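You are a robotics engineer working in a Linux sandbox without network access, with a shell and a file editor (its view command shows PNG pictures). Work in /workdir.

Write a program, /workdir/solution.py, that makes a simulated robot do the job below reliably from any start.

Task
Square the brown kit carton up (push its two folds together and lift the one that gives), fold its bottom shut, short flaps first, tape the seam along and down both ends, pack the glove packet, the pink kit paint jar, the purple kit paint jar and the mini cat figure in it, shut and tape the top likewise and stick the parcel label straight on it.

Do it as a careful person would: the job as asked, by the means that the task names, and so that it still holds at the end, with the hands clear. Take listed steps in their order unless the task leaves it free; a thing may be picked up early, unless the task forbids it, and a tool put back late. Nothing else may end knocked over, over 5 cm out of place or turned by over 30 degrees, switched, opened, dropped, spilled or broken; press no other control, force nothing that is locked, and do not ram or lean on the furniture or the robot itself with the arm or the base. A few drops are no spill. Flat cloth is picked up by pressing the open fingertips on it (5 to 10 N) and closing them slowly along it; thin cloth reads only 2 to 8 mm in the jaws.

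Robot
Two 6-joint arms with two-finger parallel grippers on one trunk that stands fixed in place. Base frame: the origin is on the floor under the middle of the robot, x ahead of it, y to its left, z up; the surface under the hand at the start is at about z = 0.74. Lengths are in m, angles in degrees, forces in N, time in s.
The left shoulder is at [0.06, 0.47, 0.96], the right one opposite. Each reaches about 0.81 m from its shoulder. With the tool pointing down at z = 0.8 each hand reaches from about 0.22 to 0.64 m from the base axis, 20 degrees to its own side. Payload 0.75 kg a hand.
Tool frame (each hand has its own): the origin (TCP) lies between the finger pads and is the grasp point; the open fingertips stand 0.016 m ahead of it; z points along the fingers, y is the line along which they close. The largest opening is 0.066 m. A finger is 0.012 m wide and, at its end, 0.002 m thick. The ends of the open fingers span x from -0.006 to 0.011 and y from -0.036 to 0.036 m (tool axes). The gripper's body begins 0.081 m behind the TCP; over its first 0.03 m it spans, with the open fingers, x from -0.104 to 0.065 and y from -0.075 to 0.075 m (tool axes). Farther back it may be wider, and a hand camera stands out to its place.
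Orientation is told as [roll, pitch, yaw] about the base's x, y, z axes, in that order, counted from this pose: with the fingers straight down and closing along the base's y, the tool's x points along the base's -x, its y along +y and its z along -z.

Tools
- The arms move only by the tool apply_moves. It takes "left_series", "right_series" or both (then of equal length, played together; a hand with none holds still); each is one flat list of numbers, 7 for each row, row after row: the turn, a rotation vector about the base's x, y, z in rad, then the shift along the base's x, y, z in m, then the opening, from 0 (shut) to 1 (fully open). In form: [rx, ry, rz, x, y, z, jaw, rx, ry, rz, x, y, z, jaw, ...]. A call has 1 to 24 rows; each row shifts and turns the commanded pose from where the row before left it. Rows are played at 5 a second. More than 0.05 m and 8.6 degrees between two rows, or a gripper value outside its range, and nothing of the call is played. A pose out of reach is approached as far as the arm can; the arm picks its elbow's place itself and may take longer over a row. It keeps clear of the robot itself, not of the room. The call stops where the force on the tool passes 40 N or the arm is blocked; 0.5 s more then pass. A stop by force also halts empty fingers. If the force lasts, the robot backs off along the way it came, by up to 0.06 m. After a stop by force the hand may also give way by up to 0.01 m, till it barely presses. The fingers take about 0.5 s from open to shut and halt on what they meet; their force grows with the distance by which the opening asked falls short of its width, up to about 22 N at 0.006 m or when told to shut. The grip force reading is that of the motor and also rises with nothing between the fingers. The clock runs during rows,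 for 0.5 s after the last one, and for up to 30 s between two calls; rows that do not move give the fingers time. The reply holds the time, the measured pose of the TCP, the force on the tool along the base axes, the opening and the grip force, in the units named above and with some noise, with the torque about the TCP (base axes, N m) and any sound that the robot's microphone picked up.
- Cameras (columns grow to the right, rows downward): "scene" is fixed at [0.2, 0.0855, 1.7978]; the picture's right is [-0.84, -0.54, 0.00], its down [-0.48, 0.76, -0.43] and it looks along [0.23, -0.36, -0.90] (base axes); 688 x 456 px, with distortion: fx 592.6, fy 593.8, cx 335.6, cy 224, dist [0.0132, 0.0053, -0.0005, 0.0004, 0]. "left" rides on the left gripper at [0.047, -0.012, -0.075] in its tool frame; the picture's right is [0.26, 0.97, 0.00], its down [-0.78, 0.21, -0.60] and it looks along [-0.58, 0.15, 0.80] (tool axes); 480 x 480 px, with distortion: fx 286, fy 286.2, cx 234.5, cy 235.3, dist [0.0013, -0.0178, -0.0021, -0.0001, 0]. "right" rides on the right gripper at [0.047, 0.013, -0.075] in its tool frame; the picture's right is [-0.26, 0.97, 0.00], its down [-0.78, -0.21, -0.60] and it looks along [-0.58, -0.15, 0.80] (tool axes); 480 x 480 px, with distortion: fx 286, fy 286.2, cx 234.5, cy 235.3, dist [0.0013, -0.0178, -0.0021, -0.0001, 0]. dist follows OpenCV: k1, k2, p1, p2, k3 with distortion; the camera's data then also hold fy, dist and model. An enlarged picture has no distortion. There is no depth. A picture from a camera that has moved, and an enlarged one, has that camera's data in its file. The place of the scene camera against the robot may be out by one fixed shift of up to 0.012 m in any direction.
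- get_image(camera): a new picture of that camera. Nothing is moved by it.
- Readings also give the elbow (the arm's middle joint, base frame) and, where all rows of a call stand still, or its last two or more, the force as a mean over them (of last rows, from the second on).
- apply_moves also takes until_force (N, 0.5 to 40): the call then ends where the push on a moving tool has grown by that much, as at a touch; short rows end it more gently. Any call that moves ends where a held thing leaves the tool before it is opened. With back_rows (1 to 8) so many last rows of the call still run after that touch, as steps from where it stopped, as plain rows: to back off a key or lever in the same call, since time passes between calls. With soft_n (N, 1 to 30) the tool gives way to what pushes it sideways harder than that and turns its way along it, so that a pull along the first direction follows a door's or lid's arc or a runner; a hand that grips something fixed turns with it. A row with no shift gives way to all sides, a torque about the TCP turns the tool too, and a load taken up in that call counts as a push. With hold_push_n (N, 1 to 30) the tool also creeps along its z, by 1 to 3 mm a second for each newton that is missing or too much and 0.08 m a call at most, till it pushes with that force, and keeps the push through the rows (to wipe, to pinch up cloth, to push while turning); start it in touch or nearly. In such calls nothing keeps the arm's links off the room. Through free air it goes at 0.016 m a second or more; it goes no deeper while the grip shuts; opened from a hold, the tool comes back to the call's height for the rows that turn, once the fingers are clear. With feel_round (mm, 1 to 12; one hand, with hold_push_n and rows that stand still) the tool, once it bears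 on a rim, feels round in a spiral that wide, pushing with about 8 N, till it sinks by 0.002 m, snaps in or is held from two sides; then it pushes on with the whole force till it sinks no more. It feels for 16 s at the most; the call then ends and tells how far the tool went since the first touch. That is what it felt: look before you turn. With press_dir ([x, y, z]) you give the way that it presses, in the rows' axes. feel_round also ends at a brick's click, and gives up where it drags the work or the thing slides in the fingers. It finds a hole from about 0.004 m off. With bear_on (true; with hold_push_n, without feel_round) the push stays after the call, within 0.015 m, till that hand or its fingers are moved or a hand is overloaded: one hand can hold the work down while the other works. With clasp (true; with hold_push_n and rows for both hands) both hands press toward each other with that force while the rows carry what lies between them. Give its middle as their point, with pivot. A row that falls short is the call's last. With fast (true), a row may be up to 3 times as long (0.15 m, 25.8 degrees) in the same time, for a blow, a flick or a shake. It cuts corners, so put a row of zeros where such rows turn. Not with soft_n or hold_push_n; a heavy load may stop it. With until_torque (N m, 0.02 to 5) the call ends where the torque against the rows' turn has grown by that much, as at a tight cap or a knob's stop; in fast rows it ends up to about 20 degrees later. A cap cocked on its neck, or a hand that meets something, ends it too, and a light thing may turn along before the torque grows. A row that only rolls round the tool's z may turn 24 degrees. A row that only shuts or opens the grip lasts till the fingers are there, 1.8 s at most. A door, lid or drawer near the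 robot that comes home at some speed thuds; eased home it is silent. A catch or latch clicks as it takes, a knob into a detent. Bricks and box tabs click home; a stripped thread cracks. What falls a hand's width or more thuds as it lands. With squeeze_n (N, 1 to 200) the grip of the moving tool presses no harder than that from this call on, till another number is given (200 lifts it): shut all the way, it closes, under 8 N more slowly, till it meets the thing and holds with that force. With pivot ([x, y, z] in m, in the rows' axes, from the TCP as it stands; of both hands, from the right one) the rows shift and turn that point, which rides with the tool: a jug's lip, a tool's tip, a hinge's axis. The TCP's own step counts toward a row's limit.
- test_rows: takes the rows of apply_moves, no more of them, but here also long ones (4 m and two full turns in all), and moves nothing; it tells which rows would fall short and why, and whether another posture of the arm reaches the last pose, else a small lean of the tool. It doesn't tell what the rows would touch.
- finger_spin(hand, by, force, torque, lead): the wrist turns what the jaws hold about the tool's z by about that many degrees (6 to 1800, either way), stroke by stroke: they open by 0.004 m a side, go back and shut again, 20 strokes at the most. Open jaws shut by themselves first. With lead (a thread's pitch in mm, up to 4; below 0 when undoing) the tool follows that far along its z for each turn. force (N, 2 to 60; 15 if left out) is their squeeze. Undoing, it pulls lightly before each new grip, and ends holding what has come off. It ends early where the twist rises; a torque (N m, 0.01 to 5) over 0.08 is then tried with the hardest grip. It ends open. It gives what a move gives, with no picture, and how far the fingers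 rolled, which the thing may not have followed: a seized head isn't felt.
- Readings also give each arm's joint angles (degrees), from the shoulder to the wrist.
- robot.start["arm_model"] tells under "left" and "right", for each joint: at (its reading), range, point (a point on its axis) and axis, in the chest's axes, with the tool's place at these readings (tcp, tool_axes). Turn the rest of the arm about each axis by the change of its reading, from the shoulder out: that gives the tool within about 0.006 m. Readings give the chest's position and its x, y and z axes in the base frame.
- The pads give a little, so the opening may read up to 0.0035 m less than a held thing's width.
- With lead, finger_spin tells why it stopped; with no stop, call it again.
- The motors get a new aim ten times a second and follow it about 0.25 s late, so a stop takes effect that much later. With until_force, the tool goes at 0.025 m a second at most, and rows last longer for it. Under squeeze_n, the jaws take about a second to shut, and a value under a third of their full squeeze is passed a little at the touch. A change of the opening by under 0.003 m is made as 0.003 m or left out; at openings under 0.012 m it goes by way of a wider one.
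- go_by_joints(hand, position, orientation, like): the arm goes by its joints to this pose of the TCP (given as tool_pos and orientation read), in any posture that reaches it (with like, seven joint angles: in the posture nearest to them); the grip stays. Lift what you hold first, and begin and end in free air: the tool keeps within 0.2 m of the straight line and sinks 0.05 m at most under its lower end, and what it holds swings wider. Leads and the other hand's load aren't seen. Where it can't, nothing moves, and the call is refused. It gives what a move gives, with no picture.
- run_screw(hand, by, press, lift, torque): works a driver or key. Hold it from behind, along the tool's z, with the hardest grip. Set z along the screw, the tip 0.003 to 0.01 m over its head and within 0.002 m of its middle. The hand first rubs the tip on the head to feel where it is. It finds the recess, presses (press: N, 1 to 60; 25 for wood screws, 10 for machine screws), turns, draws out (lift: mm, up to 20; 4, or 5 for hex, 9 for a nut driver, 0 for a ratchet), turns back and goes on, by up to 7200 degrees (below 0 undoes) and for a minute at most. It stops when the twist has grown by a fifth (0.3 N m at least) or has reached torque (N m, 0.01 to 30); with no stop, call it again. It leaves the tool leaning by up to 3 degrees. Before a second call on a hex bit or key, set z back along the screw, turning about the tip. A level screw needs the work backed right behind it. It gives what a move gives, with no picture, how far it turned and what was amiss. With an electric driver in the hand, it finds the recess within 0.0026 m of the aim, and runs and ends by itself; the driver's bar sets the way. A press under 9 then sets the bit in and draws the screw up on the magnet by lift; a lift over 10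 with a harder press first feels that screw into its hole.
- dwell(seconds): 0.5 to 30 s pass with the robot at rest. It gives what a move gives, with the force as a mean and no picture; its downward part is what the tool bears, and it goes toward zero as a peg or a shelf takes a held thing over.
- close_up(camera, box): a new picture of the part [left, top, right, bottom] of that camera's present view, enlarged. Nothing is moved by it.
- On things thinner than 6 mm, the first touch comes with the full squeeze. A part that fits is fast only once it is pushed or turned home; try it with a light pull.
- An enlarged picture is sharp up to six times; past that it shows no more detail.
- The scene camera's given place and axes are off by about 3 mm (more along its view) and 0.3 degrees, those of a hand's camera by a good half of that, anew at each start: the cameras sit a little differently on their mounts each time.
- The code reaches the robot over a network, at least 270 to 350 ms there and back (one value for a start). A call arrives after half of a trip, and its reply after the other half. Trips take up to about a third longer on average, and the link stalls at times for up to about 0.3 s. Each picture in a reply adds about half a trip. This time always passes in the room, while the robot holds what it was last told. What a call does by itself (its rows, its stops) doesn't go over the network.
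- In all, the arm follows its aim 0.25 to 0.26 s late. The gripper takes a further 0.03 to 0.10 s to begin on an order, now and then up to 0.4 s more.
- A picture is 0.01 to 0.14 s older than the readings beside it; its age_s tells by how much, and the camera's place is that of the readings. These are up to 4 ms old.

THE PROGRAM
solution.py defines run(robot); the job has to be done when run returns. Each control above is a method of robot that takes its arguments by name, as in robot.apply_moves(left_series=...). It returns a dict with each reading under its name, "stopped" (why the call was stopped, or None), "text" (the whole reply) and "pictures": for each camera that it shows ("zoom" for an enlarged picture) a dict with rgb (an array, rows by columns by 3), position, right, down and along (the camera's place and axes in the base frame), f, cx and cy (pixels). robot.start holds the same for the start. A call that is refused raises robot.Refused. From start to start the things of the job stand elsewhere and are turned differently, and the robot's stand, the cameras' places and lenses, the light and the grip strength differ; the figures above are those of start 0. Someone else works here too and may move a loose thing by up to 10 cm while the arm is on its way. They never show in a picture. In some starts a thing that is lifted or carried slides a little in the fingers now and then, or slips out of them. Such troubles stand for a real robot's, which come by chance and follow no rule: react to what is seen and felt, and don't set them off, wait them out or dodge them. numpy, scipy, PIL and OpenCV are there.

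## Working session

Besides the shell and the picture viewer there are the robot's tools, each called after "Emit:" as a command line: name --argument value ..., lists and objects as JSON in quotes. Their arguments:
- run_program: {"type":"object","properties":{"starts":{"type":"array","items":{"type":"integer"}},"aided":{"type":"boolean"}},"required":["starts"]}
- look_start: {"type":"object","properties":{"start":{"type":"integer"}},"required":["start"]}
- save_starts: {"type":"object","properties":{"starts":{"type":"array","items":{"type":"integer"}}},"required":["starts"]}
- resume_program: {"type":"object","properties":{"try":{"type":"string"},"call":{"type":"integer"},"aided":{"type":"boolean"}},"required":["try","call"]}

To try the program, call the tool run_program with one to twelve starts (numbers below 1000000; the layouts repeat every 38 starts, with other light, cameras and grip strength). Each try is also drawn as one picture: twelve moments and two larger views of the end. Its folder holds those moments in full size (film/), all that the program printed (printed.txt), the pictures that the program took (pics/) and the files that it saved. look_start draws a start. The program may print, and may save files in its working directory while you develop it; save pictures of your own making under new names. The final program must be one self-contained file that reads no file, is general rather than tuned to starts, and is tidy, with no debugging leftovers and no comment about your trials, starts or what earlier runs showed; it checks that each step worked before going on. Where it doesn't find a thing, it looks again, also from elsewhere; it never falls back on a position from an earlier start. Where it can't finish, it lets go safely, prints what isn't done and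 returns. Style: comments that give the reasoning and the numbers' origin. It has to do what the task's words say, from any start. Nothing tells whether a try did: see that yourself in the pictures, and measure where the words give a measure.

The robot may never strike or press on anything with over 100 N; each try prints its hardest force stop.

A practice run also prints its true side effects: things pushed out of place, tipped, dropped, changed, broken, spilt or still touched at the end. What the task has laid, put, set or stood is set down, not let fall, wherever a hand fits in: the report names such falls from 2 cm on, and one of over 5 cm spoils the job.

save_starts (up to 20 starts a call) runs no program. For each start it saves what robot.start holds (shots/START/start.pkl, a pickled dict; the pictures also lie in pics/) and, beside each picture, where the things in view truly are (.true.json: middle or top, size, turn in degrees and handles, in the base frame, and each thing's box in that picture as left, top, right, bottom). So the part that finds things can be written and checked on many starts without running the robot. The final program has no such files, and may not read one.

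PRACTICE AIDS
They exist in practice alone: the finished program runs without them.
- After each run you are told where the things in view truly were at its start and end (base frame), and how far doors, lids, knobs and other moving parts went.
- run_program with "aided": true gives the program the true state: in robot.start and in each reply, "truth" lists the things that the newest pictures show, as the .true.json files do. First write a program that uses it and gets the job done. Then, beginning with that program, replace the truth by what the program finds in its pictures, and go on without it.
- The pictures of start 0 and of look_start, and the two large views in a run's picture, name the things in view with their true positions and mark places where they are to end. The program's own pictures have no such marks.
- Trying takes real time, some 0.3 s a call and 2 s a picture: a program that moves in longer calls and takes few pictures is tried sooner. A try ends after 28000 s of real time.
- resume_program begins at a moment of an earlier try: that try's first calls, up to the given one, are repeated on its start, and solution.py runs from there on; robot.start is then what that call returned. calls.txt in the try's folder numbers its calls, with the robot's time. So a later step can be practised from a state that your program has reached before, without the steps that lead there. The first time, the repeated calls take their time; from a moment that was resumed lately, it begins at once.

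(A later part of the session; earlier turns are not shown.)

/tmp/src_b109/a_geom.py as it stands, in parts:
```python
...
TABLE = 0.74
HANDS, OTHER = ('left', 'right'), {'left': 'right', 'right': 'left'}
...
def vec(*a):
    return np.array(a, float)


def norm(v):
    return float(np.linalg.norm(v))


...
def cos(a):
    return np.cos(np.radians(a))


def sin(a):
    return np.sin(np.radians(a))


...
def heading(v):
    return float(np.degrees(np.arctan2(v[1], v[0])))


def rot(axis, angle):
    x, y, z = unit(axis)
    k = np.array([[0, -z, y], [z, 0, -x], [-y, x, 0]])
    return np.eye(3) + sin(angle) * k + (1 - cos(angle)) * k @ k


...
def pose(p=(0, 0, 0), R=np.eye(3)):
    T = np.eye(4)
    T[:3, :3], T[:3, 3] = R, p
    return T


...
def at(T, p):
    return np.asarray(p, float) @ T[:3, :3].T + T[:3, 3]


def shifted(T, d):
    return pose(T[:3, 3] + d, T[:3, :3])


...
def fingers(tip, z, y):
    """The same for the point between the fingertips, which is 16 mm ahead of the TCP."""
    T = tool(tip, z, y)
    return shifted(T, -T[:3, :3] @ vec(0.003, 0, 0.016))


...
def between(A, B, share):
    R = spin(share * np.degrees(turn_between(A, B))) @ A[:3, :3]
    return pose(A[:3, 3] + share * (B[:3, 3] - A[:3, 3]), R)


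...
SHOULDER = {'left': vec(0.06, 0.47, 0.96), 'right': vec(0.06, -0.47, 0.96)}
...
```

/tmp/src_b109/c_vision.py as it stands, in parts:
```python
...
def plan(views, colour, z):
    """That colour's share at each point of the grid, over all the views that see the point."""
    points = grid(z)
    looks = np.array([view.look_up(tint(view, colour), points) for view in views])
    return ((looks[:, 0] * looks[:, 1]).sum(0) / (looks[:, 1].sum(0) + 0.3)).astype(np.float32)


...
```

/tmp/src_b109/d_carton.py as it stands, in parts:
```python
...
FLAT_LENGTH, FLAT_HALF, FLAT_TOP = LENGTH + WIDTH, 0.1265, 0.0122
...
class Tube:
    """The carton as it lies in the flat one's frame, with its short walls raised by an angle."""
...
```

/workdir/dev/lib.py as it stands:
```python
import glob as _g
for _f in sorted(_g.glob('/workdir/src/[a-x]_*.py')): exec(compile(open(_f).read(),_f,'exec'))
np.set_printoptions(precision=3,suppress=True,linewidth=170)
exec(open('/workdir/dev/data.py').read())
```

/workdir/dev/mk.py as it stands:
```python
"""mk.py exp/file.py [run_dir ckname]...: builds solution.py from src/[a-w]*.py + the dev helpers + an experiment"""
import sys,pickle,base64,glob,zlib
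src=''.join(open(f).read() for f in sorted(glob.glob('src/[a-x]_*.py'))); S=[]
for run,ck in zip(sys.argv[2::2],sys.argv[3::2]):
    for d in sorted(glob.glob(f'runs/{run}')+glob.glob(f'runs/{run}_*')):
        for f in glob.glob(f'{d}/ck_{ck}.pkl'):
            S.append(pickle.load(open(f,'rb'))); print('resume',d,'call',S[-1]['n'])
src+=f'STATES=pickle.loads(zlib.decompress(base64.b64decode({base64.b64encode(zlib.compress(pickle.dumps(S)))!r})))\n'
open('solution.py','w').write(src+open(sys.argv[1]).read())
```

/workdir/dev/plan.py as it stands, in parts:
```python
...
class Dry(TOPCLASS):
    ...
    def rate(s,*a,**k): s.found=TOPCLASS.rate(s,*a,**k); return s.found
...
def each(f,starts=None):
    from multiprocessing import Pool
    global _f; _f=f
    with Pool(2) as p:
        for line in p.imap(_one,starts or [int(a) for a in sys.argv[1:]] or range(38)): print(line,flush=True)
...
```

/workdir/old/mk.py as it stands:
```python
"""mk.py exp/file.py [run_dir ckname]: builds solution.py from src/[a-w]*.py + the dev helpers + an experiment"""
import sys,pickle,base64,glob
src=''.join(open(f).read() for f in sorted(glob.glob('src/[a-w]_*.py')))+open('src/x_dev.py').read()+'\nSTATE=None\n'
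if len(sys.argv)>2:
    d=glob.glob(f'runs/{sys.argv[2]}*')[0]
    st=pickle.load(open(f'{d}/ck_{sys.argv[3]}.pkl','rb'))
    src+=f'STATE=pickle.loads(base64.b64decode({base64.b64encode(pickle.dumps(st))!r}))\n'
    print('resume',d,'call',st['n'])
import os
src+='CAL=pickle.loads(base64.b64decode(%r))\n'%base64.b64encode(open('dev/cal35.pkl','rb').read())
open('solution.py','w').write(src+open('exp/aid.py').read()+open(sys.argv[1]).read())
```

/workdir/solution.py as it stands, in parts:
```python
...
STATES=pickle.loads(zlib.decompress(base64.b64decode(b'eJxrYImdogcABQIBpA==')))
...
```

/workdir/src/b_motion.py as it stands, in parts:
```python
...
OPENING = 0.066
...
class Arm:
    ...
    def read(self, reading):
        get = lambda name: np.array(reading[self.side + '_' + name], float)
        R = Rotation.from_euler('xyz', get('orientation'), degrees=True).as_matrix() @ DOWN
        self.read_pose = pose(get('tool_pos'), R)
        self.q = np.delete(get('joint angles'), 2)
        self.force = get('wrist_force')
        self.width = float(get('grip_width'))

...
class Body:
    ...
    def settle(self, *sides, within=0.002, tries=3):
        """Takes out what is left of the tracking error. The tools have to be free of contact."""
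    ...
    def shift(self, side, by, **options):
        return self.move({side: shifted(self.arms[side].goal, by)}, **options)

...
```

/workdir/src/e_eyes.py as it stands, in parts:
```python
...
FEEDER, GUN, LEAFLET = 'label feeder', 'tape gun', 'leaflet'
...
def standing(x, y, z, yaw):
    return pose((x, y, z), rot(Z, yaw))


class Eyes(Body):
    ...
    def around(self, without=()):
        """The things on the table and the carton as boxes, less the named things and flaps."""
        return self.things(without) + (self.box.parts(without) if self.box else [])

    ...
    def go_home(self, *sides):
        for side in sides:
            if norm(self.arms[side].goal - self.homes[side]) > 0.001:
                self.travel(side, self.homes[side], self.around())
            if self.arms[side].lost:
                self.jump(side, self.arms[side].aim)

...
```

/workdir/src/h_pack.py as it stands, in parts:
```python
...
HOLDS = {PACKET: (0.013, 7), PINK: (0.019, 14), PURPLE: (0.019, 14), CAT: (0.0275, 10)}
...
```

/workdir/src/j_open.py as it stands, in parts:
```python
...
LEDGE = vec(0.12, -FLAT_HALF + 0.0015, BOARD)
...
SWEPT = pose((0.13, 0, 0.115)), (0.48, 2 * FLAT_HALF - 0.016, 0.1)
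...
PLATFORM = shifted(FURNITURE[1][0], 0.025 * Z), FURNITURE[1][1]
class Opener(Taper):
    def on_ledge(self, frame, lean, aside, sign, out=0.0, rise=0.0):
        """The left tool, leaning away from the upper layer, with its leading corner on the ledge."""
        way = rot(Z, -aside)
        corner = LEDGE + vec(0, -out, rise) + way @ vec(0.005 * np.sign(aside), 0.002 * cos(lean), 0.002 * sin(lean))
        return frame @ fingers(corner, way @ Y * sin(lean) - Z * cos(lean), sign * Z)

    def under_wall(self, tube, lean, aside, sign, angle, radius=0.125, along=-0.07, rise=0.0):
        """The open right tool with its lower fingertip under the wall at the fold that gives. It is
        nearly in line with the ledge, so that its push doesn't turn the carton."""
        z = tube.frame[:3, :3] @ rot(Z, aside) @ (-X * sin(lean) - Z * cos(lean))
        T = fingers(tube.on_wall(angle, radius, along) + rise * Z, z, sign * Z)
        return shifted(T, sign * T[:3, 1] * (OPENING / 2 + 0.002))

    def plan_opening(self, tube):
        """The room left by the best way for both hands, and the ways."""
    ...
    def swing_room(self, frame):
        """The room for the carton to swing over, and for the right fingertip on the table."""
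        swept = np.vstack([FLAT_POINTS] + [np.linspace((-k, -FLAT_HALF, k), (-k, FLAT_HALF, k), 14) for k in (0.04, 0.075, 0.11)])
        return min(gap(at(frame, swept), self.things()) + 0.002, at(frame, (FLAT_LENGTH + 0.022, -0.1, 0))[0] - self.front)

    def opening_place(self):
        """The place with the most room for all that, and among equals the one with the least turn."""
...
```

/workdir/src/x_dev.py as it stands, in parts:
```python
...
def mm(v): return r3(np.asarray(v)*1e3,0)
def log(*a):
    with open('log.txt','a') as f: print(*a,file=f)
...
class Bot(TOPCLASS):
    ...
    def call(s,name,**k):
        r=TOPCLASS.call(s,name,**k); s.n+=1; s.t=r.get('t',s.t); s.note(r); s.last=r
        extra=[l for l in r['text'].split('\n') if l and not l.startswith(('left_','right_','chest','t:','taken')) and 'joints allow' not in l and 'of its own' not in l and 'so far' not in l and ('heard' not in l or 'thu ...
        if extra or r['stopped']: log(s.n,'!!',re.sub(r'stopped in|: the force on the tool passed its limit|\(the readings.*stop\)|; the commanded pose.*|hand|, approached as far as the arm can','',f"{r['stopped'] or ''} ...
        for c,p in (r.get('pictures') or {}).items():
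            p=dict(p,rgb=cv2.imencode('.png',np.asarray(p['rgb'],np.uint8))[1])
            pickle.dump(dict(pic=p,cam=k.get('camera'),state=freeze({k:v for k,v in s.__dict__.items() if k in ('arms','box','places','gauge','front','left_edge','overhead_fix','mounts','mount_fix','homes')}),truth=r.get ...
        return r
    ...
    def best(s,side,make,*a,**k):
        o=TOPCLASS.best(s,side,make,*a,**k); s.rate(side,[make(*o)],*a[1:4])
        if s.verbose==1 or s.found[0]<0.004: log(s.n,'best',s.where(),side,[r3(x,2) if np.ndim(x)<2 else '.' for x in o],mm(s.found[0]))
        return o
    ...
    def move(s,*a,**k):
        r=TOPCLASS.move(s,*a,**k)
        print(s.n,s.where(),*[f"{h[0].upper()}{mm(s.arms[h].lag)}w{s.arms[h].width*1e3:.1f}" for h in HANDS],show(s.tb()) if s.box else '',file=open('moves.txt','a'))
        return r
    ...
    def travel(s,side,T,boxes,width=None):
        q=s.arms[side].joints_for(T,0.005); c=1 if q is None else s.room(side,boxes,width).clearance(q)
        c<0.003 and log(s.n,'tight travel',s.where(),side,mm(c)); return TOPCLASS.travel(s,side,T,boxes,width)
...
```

View /workdir/v/a.png

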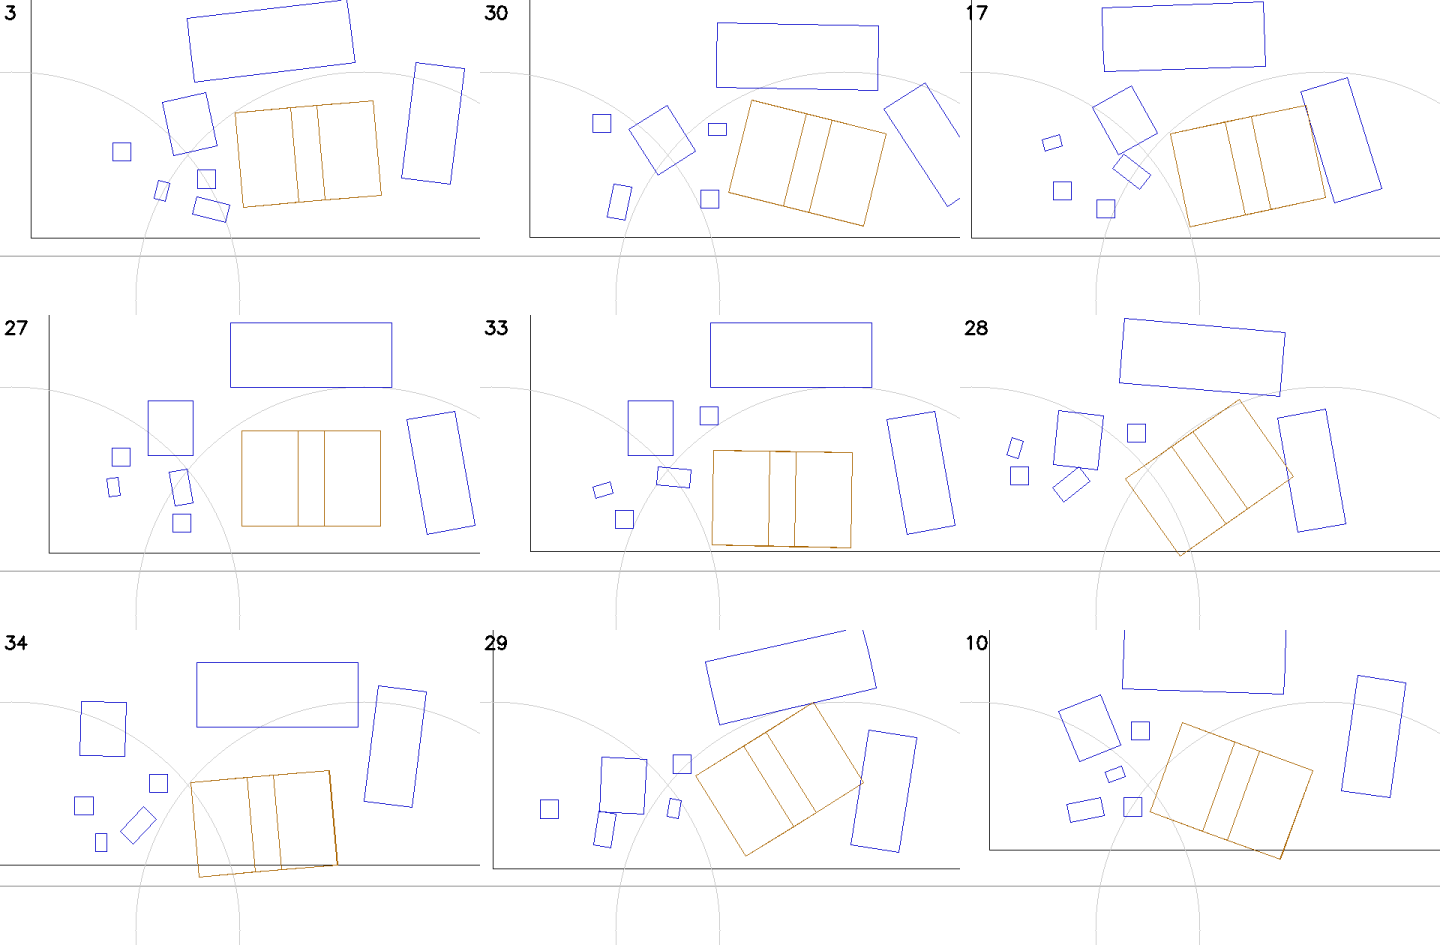

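```bash
cd /workdir && cat > exp/g3.py <<'EOF'
def run(robot):
    b=Bot(robot,STATES); b.go_home(*HANDS); b.call('get_image',camera='scene')
    K=b.places[FEEDER]; log(b.now.get('label feeder'))
    path=lambda lean,turn,rise=0:[fingers(at(K,(x,0.04,-0.04))+rise*Z,-Z*cos(lean)+Y*0*sin(lean)+X*sin(lean),rot(Z,turn)@X) for x in (0.09,0.04)]
    way=b.best('right',lambda *w:path(*w)[:1],product((10,25,40),range(0,360,30)),b.around())
    P_=path(*way); b.travel('right',shifted(P_[0],0.08*Z),b.around(),0); b.move({'right':P_[0]}); b.settle('right')
    for k in range(1,9):
        b.move({'right':between(*P_,k/8)},speed=0.03); log(k,mm(b.right.lag),b.right.force,b.now.get('label feeder',{}).get('centre'))
    b.move({'right':P_[0]}); b.shift('right',0.08*Z); b.go_home(*HANDS); b.call('get_image',camera='scene'); log(b.now.get('label feeder'))
EOF
python3 dev/mk.py exp/g3.py 111_start27 clear_table
```

```text
resume runs/111_start27 call 76
```

Emit:
resume_program --try "111_start27" --call 76 --aided true

```text
start 27: the program crashed; ended at 164 s after 16 calls; force stops 0; side effects: pk label feed is still touched; picture: runs/112_start27/film.png
truly, at the start (base frame, m): brown kit carton middle [0.424, -0.255, 0.742], turned -90.0 degrees; glove packet middle [0.4, 0.017, 0.753], turned 10.0 degrees; brown kit carton inside top [0.379, -0.255, 0.818], turned -90.0 degrees; kit paint jar middle [0.482, 0.177, 0.765], turned -88.0 degrees; kit paint jar middle [0.306, 0.015, 0.765], turned -105.0 degrees; mini cat figure middle [0.401, 0.197, 0.778], turned -173.0 degrees; parcel label middle [0.544, 0.045, 0.815], turned -90.0 degrees; brown kit carton left bottom flap middle [0.339, -0.22, 0.748], turned to 0.0 degrees (shut 90.0, open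 0.0); brown kit carton front bottom flap middle [0.335, -0.255, 0.742], turned to 0.0 degrees (shut 90.0, open 0.0); brown kit carton left wall middle [0.424, -0.22, 0.748], turned to 2.0 degrees (shut 90.0, open 0.0); label feeder middle [0.57, 0.045, 0.777], turned -90.0 degrees; brown kit carton left top flap middle [0.509, -0.22, 0.748], turned to 0.0 degrees (shut 90.0, open 0.0); brown kit carton back bottom flap middle [0.335, -0.405, 0.751], turned to 0.0 degrees (shut 90.0, open 0.0); brown kit carton front top flap middle [0.513, -0.255, 0.742], turned to 0.0 degrees (shut 90.0, open 0.0); brown kit carton back wall middle [0.424, -0.405, 0.751], turned to 178.0 degrees (shut 90.0, open 0.0); brown kit carton back top flap middle [0.513, -0.405, 0.751], turned to 0.0 degrees (shut 90.0, open 0.0)
truly, at the end (base frame, m): brown kit carton middle [0.424, -0.255, 0.742], turned -90.0 degrees; glove packet middle [0.343, 0.307, 0.753], turned -31.0 degrees; brown kit carton inside top [0.379, -0.255, 0.818], turned -90.0 degrees; kit paint jar middle [0.482, 0.177, 0.765], turned -88.0 degrees; kit paint jar middle [0.45, 0.33, 0.765], turned -74.0 degrees; mini cat figure middle [0.401, 0.197, 0.778], turned -173.0 degrees; parcel label middle [0.549, 0.058, 0.815], turned -92.0 degrees; label feeder middle [0.575, 0.057, 0.777], turned -92.0 degrees; brown kit carton left top flap middle [0.509, -0.22, 0.748], turned to 0.0 degrees (shut 90.0, open 0.0); brown kit carton front top flap middle [0.513, -0.255, 0.742], turned to 0.0 degrees (shut 90.0, open 0.0); brown kit carton left wall middle [0.424, -0.22, 0.748], turned to 2.0 degrees (shut 90.0, open 0.0); brown kit carton left bottom flap middle [0.339, -0.22, 0.748], turned to 0.0 degrees (shut 90.0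, open 0.0); brown kit carton front bottom flap middle [0.335, -0.255, 0.742], turned to 0.0 degrees (shut 90.0, open 0.0); leaflet middle [0.763, -0.33, 0.873], turned -90.0 degrees; brown kit carton back top flap middle [0.513, -0.405, 0.751], turned to 0.0 degrees (shut 90.0, open 0.0); brown kit carton back wall middle [0.424, -0.405, 0.751], turned to 178.0 degrees (shut 90.0, open 0.0)
truly, parts that move: brown kit carton left bottom flap turns from 90 (shut) to 0 (open) degrees: 0 at the start, 0 to 0 on the way, 0 at the end; brown kit carton front bottom flap turns from 90 (shut) to 0 (open) degrees: 0 at the start, 0 to 0 on the way, 0 at the end; brown kit carton left wall turns from 90 (shut) to 0 (open) degrees: 2 at the start, 2 to 2 on the way, 2 at the end; brown kit carton left top flap turns from 90 (shut) to 0 (open) degrees: 0 at the start, 0 to 0 on the way, 0 at the end; brown kit carton back bottom flap turns from 90 (shut) to 0 (open) degrees: 0 at the start, 0 to 0 on the way, 0 at the end; brown kit carton front top flap turns from 90 (shut) to 0 (open) degrees: 0 at the start, 0 to 0 on the way, 0 at the end; brown kit carton back wall turns from 90 (shut) to 0 (open) degrees: 178 at the start, 178 to 178 on the way, 178 at the end; brown kit carton back top flap turns from 90 (shut) to 0 (open) degrees: 0 at the start, 0 to 0 on the way, 0 at the end
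Traceback (most recent call last):
  File "solution.py", line 2434, in run
    b.move({'right':between(*P_,k/8)},speed=0.03); log(k,mm(b.right.lag),b.right.force,b.now.get('label feeder',{}).get('centre'))
    ~~~~~~^^^^^^^^^^^^^^^^^^^^^^^^^^^^^^^^^^^^^^^
  File "solution.py", line 2341, in move
    r=TOPCLASS.move(s,*a,**k)
  File "solution.py", line 422, in move
    raise Trouble(f'the {side} hand cannot reach {np.round(T[:3, 3], 2)}')
<run_path>.Trouble: the right hand cannot reach [0.57 0.   0.79]
```

```bash
cd /workdir && cat runs/112*/log.txt
```

```text
resumed 76
None
1 [1, 0, 4] [-10.4 -13.    2.3] [0.57, 0.045, 0.777]
2 [1, -5, 4] [-19.1 -23.2   6.6] [0.57, 0.045, 0.777]
3 [5, -8, 5] [-20.2 -25.1   7.7] [0.572, 0.048, 0.777]
4 [7, -11, 4] [-12.1 -19.2   8.2] [0.574, 0.052, 0.777]
5 [9, -12, 6] [-18.8 -27.6   7.8] [0.575, 0.056, 0.777]
6 [12, -15, 4] [ -5.  -16.7   7.4] [0.576, 0.056, 0.777]
7 [14, -17, 4] [ -3.4 -14.2   4.7] [0.575, 0.057, 0.777]
```

```bash
cd /workdir && cat > /tmp/p12.py <<'EOF'
exec(open('/workdir/dev/plan.py').read())
def f(b):
    for n in list(HOLDS): b.places.pop(n)
    K=b.places[FEEDER]; G=b.places[GUN]; out=[]
    for tag,d,g in (('0',0,0),('f35',0.035,0),('f70',0.07,0),('f100',0.1,0),('gun',0,0.1),('gun+f35',0.035,0.1)):
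        b.places[FEEDER]=K@pose(-d*X); b.places[GUN]=shifted(G,-g*Y)
        try: F=b.opening_place(); out.append(f"{tag}:{b.plan_opening(Tube(F))[0]*1e3:.0f}/{b.swing_room(F)*1e3:.0f}{mm(at(F,LEDGE)[:2])}h{heading(F[:3,0]):.0f}".replace(' ',''))
        except Trouble: out.append(tag+':-')
    return f'yaw {heading(K[:3,0]):.0f} now {heading(b.box.frame[:3,0]):.0f} '+' '.join(out)
each(f)
EOF
OMP_NUM_THREADS=1 python3 /tmp/p12.py 3 30 17 27 33 28 34 29 11 23 31 32 37
```

```text
3  yaw -78 now -85 0:15/-9[381,-115]h-85 f35:15/-9[381,-85]h-85 f70:12/-1[381,-160]h-101 f100:7/21[342,-175]h-108 gun:15/-9[381,-115]h-85 gun+f35:15/-9[381,-85]h-85 [0 calls 0 rows 11s]
30  yaw -58 now -104 0:14/-10[368,-85]h-87 f35:7/1[342,-175]h-108 f70:9/1[355,-160]h-104 f100:4/19[329,-190]h-104 gun:14/-10[368,-85]h-87 gun+f35:7/1[342,-175]h-108 [0 calls 0 rows 18s]
17  yaw -61 now -78 0:15/-9[381,-85]h-73 f35:15/-1[381,-130]h-101 f70:15/1[381,-115]h-94 f100:14/6[368,-115]h-108 gun:15/-2[381,-145]h-108 gun+f35:7/23[342,-175]h-108 [0 calls 0 rows 14s]
27  yaw -90 now -90 0:15/1[381,-145]h-108 f35:12/28[368,-175]h-108 f70:15/25[381,-145]h-101 f100:15/29[381,-130]h-94 gun:15/1[381,-145]h-108 gun+f35:12/28[368,-175]h-108 [0 calls 0 rows 11s]
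33  yaw -90 now -91 0:15/1[381,-145]h-108 f35:12/28[368,-175]h-108 f70:15/25[381,-145]h-101 f100:15/24[381,-130]h-91 gun:15/1[381,-145]h-108 gun+f35:12/28[368,-175]h-108 [0 calls 0 rows 11s]
28  yaw -96 now -55 0:12/-9[368,-85]h-115 f35:12/-9[368,-85]h-115 f70:12/-9[368,-85]h-115 f100:12/-9[368,-85]h-115 gun:15/30[381,-115]h-94 gun+f35:15/30[381,-115]h-94 [0 calls 0 rows 52s]
34  yaw -91 now -85 0:10/-3[355,-85]h-94 f35:10/-3[355,-85]h-94 f70:10/-3[355,-85]h-94 f100:10/-3[355,-85]h-94 gun:10/-3[355,-85]h-94 gun+f35:10/-3[355,-85]h-94 [0 calls 0 rows 37s]
29  yaw -93 now -58 0:3/23[329,-160]h-101 f35:4/26[329,-145]h-101 f70:4/26[329,-145]h-101 f100:4/26[329,-145]h-101 gun:4/23[329,-160]h-101 gun+f35:4/26[329,-145]h-101 [0 calls 0 rows 32s]
11  yaw -72 now -88 0:7/20[355,-145]h-94 f35:12/10[368,-115]h-88 f70:9/26[355,-115]h-88 f100:9/26[355,-115]h-88 gun:7/20[355,-145]h-94 gun+f35:12/10[368,-115]h-88 [0 calls 0 rows 28s]
23  yaw -88 now -91 0:12/9[381,-145]h-115 f35:15/15[381,-130]h-108 f70:15/29[381,-115]h-108 f100:15/36[381,-130]h-91 gun:12/26[368,-175]h-108 gun+f35:15/27[381,-145]h-108 [0 calls 0 rows 6s]
31  yaw -81 now -61 0:9/22[342,-145]h-108 f35:10/21[368,-115]h-94 f70:14/20[368,-100]h-87 f100:14/20[368,-100]h-87 gun:9/22[342,-145]h-108 gun+f35:10/21[368,-115]h-94 [0 calls 0 rows 24s]
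32  yaw -104 now -72 0:9/36[342,-145]h-108 f35:15/23[368,-100]h-108 f70:15/28[368,-85]h-108 f100:15/22[381,-115]h-87 gun:9/36[342,-145]h-108 gun+f35:15/23[368,-100]h-108 [0 calls 0 rows 24s]
37  yaw -54 now -56 0:9/23[355,-145]h-101 f35:9/23[355,-145]h-101 f70:12/21[381,-145]h-87 f100:15/20[381,-115]h-87 gun:9/23[355,-145]h-101 gun+f35:9/23[355,-145]h-101 [0 calls 0 rows 27s]
```

```bash
cd /workdir && cat > /tmp/p13.py <<'EOF'
exec(open('/workdir/dev/plan.py').read())
b=Dry(34); b.places={}
for yaw in (-83,-90,-97,-104,-111):
    print('yaw',yaw)
    for x in np.arange(0.30,0.385,0.013):
        row=[]
        for y in np.arange(-0.05,-0.215,-0.02):
            frame=standing(x, y, TABLE, yaw) @ pose(-LEDGE * vec(1, 1, 0)); tube=Tube(frame)
            pins = list(product((44, 40), (20, 0, 30, 40,50), (1, -1)))
            paths = [[b.on_ledge(frame, *way, out, 0.016) for out in (0, 0.024)] for way in pins]
            room, pin = b.rate('left', paths, [(frame @ SWEPT[0], SWEPT[1]), PLATFORM], enough=0.015)
            lifts = list(product((44, 36), (0, 15, -15,30,-30), (1, -1)))
            paths = [[b.under_wall(tube, *way, angle) for angle in (138, 90, 45)] + [b.under_wall(tube, *way, 0, 0.172, -0.1, 0.02)] for way in lifts]
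            more, lift = b.rate('right', paths, [PLATFORM], OPENING, enough=0.015)
            d=norm((at(frame, (FLAT_LENGTH + 0.025, -0.1, 0)) - SHOULDER['right'])[:2])
            row.append(f"{max(room,-.099)*1e3:3.0f}a{pins[pin][1] if pin is not None else 0:<2}{max(more,-.099)*1e3:3.0f}{'*' if d<0.225 else ' '}")
        print(f'{x:.3f}',' '.join(row))
EOF
OMP_NUM_THREADS=1 python3 /tmp/p13.py; grep -h ' pin ' runs/10[3-9]*/log.txt | awk '{print $3,$4,$5,$8}' | sort | uniq -c | sort -k3,3n | awk '{printf "%s;", $0} END {print ""}' | tr -s ' '
```

```text
yaw -83
0.300 -30a50 15  -30a50 15  -30a50 15  -30a50 15  -30a50 15  -26a40 15  -26a40 15  -32a50 15  -99a0  15 
0.313 -15a40 15  -15a40 15  -27a40 15  -27a50 15  -18a40 15  -15a40 15  -15a40 15  -99a0  15  -99a0  15 
0.326 -15a0  15  -17a40 15  -17a40 15  -17a40 15   -9a30 15  -12a40 15  -22a50 15  -99a0  15  -99a0  15 
0.339  -2a0  15   -2a0  15   -6a30 15   -6a30 15   -6a30 15   -8a40 15  -12a50 15  -99a0  15  -99a0  15 
0.352  10a0  15    6a20 15    6a20 15    6a20 15    3a30 15    0a40 15   -3a50 15  -99a0  15  -99a0  15 
0.365  12a20 15   12a20 15   12a20 15    8a40 15    8a40 15    7a40 15    1a50 15  -99a0  15  -99a0  15 
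0.378  15a30 15   15a30 15   15a30 15   15a30 15   12a40 15    7a50 15  -32a50 15  -99a0  15  -99a0  15 
yaw -90
0.300 -20a40 15  -20a40 15  -27a50 15  -27a50 15  -18a40 15  -18a40 15  -18a40 15  -20a40 15  -99a0  15 
0.313 -12a40 15  -12a40 15  -27a40 15  -18a40 15  -18a40 15  -12a40 15  -12a40 15  -27a50 15  -99a0  15 
0.326  -6a30 15   -6a30 15  -17a30 15  -17a30 15   -4a30 15   -4a30 15  -12a40 15  -23a50 15  -99a0  15 
0.339  -2a0  15   -2a0  15   -2a0  15   -7a20 15    1a20 15    2a30 15  -12a40 15  -17a50 15  -99a0  15 
0.352  10a0  15   10a0  15    5a20 15    5a20 15    5a20 15    4a30 15   -3a50 15  -32a50 15  -99a0  15 
0.365  11a20 15   11a20 15   11a20 15   11a20 15    8a30 15    6a40 15    5a50 15  -99a0  15  -99a0  15 
0.378  15a20 15   15a30 15   15a30 15   15a30 15   15a30 15   12a40 15    7a50 15  -99a0  15  -99a0  15 
yaw -97
0.300 -12a40 15  -12a40 15  -27a40 15  -18a40 15  -18a40 15  -12a40 15  -12a40 15  -12a40 15  -32a50 15 
0.313 -11a30 15  -11a30 15  -27a30 15  -18a40 15   -8a30 15   -8a30 15   -8a30 15  -12a40 15  -32a50 15 
0.326  -1a30 15   -1a30 15  -17a20 15   -4a30 15   -4a30 15   -1a30 15   -1a30 15  -12a40 15  -99a0  15 
0.339   4a30 15   -5a0  15   -5a0  15   -4a30 15    1a20 15    4a30 15    4a30 15  -12a50 15  -99a0  15 
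0.352   8a0  15    8a0  15    8a0  15    2a20 15    2a20 15    8a20 15    4a30 15   -0a50 15  -99a0  15 
0.365  12a0  15   12a0  15   12a0  15    9a20 15    9a20 15    7a40 15    7a50 15    5a50 15  -99a0  15 
0.378  15a20 15   15a20 15   15a20 15   15a20 15   14a30 15   12a40 15    8a40 15    1a50 15  -99a0  15 
yaw -104
0.300 -13a30 15  -12a40 15  -28a30 15* -11a30 15* -11a30 15* -11a30 15* -11a30 15* -12a40 15* -12a40 15*
0.313  -1a30 15   -1a30 15  -18a40 15   -4a30 15   -4a30 15*  -1a30 15*  -1a30 15*  -1a30 15* -12a40 15*
0.326   4a30 15    4a30 15  -17a20 15   -4a30 15    1a20 15    4a30 15    4a30 15    4a30 15* -23a50 15*
0.339   7a20 15   -5a0  15   -5a0  15    1a20 15    4a30 15    7a20 15    7a20 15    4a30 15  -11a50 15 
0.352   8a0  15    8a0  15    8a0  15    8a0  15    5a50 15    9a20 15    5a50 15    5a50 15  -99a0  15 
0.365  13a0  15   13a0  15   13a0  15   12a0  15    8a20 15    8a40 15    8a40 15    7a50 15  -99a0  15 
0.378  15a0  15   15a20 15   15a20 15   15a20 15   15a20 15   14a30 15   12a40 15    3a50 15  -99a0  15 
yaw -111
0.300  -2a30 -5   -2a30 -5* -27a30 -5*  -4a30 -5*  -4a30 -5*  -2a30 -5*  -2a30 -5*  -2a30 -5*  -2a30 -1*
0.313   3a30  3    3a30  3* -18a40  3*  -2a20  3*  -2a20  3*   3a30  3*   3a30  3*   3a30  3*   1a30  3*
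0.326   4a30 15    4a30 15   -4a30 15*   1a20 15*   1a20 15*   4a30 15*   4a30 15*   4a30 15* -12a40 15*
0.339   9a20 15   -3a0  15   -3a0  15    1a20 15*   4a30 15*   9a20 15*   9a20 15*   4a30 15*  -3a50 15*
0.352   7a0  15    7a0  15    7a0  15    7a0  15    7a0  15    9a20 15*   9a20 15*   7a50 15* -99a0  15*
0.365  13a0  15   13a0  15   13a0  15   13a0  15   10a0  15    8a30 15   12a40 15    7a50 15  -99a0  15 
0.378  15a0  15   15a0  15   15a0  15   15a20 15   15a20 15   15a30 15   12a40 15    3a50 15  -99a0  15 
 1 40 0 1 -0.2; 1 40 0 1 -0.5; 1 40 0 1 -1.1; 1 40 0 1 0.0; 1 44 0 1 -0.1; 1 44 0 1 -0.2; 1 44 0 1 0.1; 1 44 0 1 0.2; 1 44 0 1 0.5; 2 44 0 1 -0.7; 3 44 0 1 -0.6; 1 44 20 1 -0.6; 1 44 20 1 -0.7; 1 44 20 1 -0.8; 1 44 20 1 -1.1; 1 44 20 1 -1.3; 1 44 20 1 0.4; 1 44 20 1 3.4; 1 44 30 -1 -1.2; 1 44 30 1 -0.1; 1 44 30 1 -0.4; 1 44 30 1 -0.5; 1 44 30 1 -0.6; 1 44 30 1 -0.7; 1 44 30 1 -0.8; 1 44 30 1 -0.9; 1 44 30 1 -1.3; 1 44 30 1 -1.5; 1 44 30 1 -1.7; 1 44 30 1 0.1; 1 44 30 1 0.4; 1 44 30 1 0.5; 2 44 30 1 -0.3; 1 40 40 1 0.2; 1 44 40 1 -0.0; 1 44 40 1 -0.3; 1 44 40 1 0.5;
```

```bash
cd /workdir; ls; ls src exp | head -80; wc -l src/*.py
```

```text
dev
exp
old
pics
runs
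shots
solution.py
src
src_old
start0
v
exp:
e1.py
e10.py
e11.py
e12.py
e13.py
e14.py
e15.py
e16.py
e17.py
e18.py
e19.py
e2.py
e20.py
e21.py
e22.py
e23.py
e24.py
e25.py
e26.py
e27.py
e28.py
e29.py
e3.py
e30.py
e31.py
e32.py
e33.py
e34.py
e35.py
e36.py
e37.py
e38.py
e39.py
e4.py
e40.py
e41.py
e42.py
e43.py
e44.py
e5.py
e6.py
e7.py
e8.py
e9.py
f1.py
f2.py
f3.py
f4.py
f5.py
f6.py
f7.py
f8.py
f9.py
g1.py
g2.py
g3.py

src:
a_geom.py
b_motion.py
c_vision.py
d_carton.py
e_eyes.py
f_sight.py
g_fold.py
h_pack.py
i_tape.py
j_open.py
k_job.py
x_dev.py
   278 src/a_geom.py
   284 src/b_motion.py
   279 src/c_vision.py
    88 src/d_carton.py
   272 src/e_eyes.py
   124 src/f_sight.py
   224 src/g_fold.py
   144 src/h_pack.py
   197 src/i_tape.py
   176 src/j_open.py
   184 src/k_job.py
   175 src/x_dev.py
  2425 total
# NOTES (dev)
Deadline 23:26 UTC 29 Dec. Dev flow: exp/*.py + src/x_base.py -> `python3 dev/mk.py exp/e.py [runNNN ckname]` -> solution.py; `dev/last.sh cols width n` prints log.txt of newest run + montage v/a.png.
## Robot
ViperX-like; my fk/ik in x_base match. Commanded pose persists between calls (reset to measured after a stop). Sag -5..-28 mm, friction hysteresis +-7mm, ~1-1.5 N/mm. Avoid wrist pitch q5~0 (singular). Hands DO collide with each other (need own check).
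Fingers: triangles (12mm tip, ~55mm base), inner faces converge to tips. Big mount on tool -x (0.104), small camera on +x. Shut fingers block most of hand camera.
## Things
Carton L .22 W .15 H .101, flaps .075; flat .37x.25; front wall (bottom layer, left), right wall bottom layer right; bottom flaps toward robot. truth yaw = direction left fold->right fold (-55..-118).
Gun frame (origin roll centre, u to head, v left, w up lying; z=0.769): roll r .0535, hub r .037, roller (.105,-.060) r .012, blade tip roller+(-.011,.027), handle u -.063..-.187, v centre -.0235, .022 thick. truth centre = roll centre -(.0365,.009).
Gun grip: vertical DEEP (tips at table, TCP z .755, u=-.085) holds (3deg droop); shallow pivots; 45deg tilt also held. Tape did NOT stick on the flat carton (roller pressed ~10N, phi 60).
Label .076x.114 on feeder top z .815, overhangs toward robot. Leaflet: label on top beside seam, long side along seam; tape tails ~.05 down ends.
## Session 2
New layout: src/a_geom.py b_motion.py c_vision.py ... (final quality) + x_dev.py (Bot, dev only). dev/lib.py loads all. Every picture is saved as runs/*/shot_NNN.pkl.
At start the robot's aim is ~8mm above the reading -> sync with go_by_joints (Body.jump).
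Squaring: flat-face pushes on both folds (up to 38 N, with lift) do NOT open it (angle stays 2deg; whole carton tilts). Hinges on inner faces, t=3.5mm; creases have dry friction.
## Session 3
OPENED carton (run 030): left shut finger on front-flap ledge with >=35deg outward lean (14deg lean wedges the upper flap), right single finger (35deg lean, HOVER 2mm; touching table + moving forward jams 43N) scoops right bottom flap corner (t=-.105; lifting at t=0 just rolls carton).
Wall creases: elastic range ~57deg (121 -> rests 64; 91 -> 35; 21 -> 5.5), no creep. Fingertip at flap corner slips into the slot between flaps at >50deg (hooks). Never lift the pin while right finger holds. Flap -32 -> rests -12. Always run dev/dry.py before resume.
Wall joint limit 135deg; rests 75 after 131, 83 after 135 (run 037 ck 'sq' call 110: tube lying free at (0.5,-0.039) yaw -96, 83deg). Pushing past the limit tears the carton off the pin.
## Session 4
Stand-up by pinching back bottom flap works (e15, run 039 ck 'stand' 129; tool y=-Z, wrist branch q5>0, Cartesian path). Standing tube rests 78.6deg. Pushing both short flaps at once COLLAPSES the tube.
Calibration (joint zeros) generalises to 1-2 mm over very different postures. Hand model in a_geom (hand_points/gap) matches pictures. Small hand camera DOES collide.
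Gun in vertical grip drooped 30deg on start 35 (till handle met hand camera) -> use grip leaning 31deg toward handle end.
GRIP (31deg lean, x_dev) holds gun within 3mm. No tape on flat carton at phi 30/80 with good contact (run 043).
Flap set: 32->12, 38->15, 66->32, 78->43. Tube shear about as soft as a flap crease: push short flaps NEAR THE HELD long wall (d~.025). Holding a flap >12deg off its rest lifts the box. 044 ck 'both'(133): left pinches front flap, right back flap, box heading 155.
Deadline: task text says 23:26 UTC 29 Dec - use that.
```

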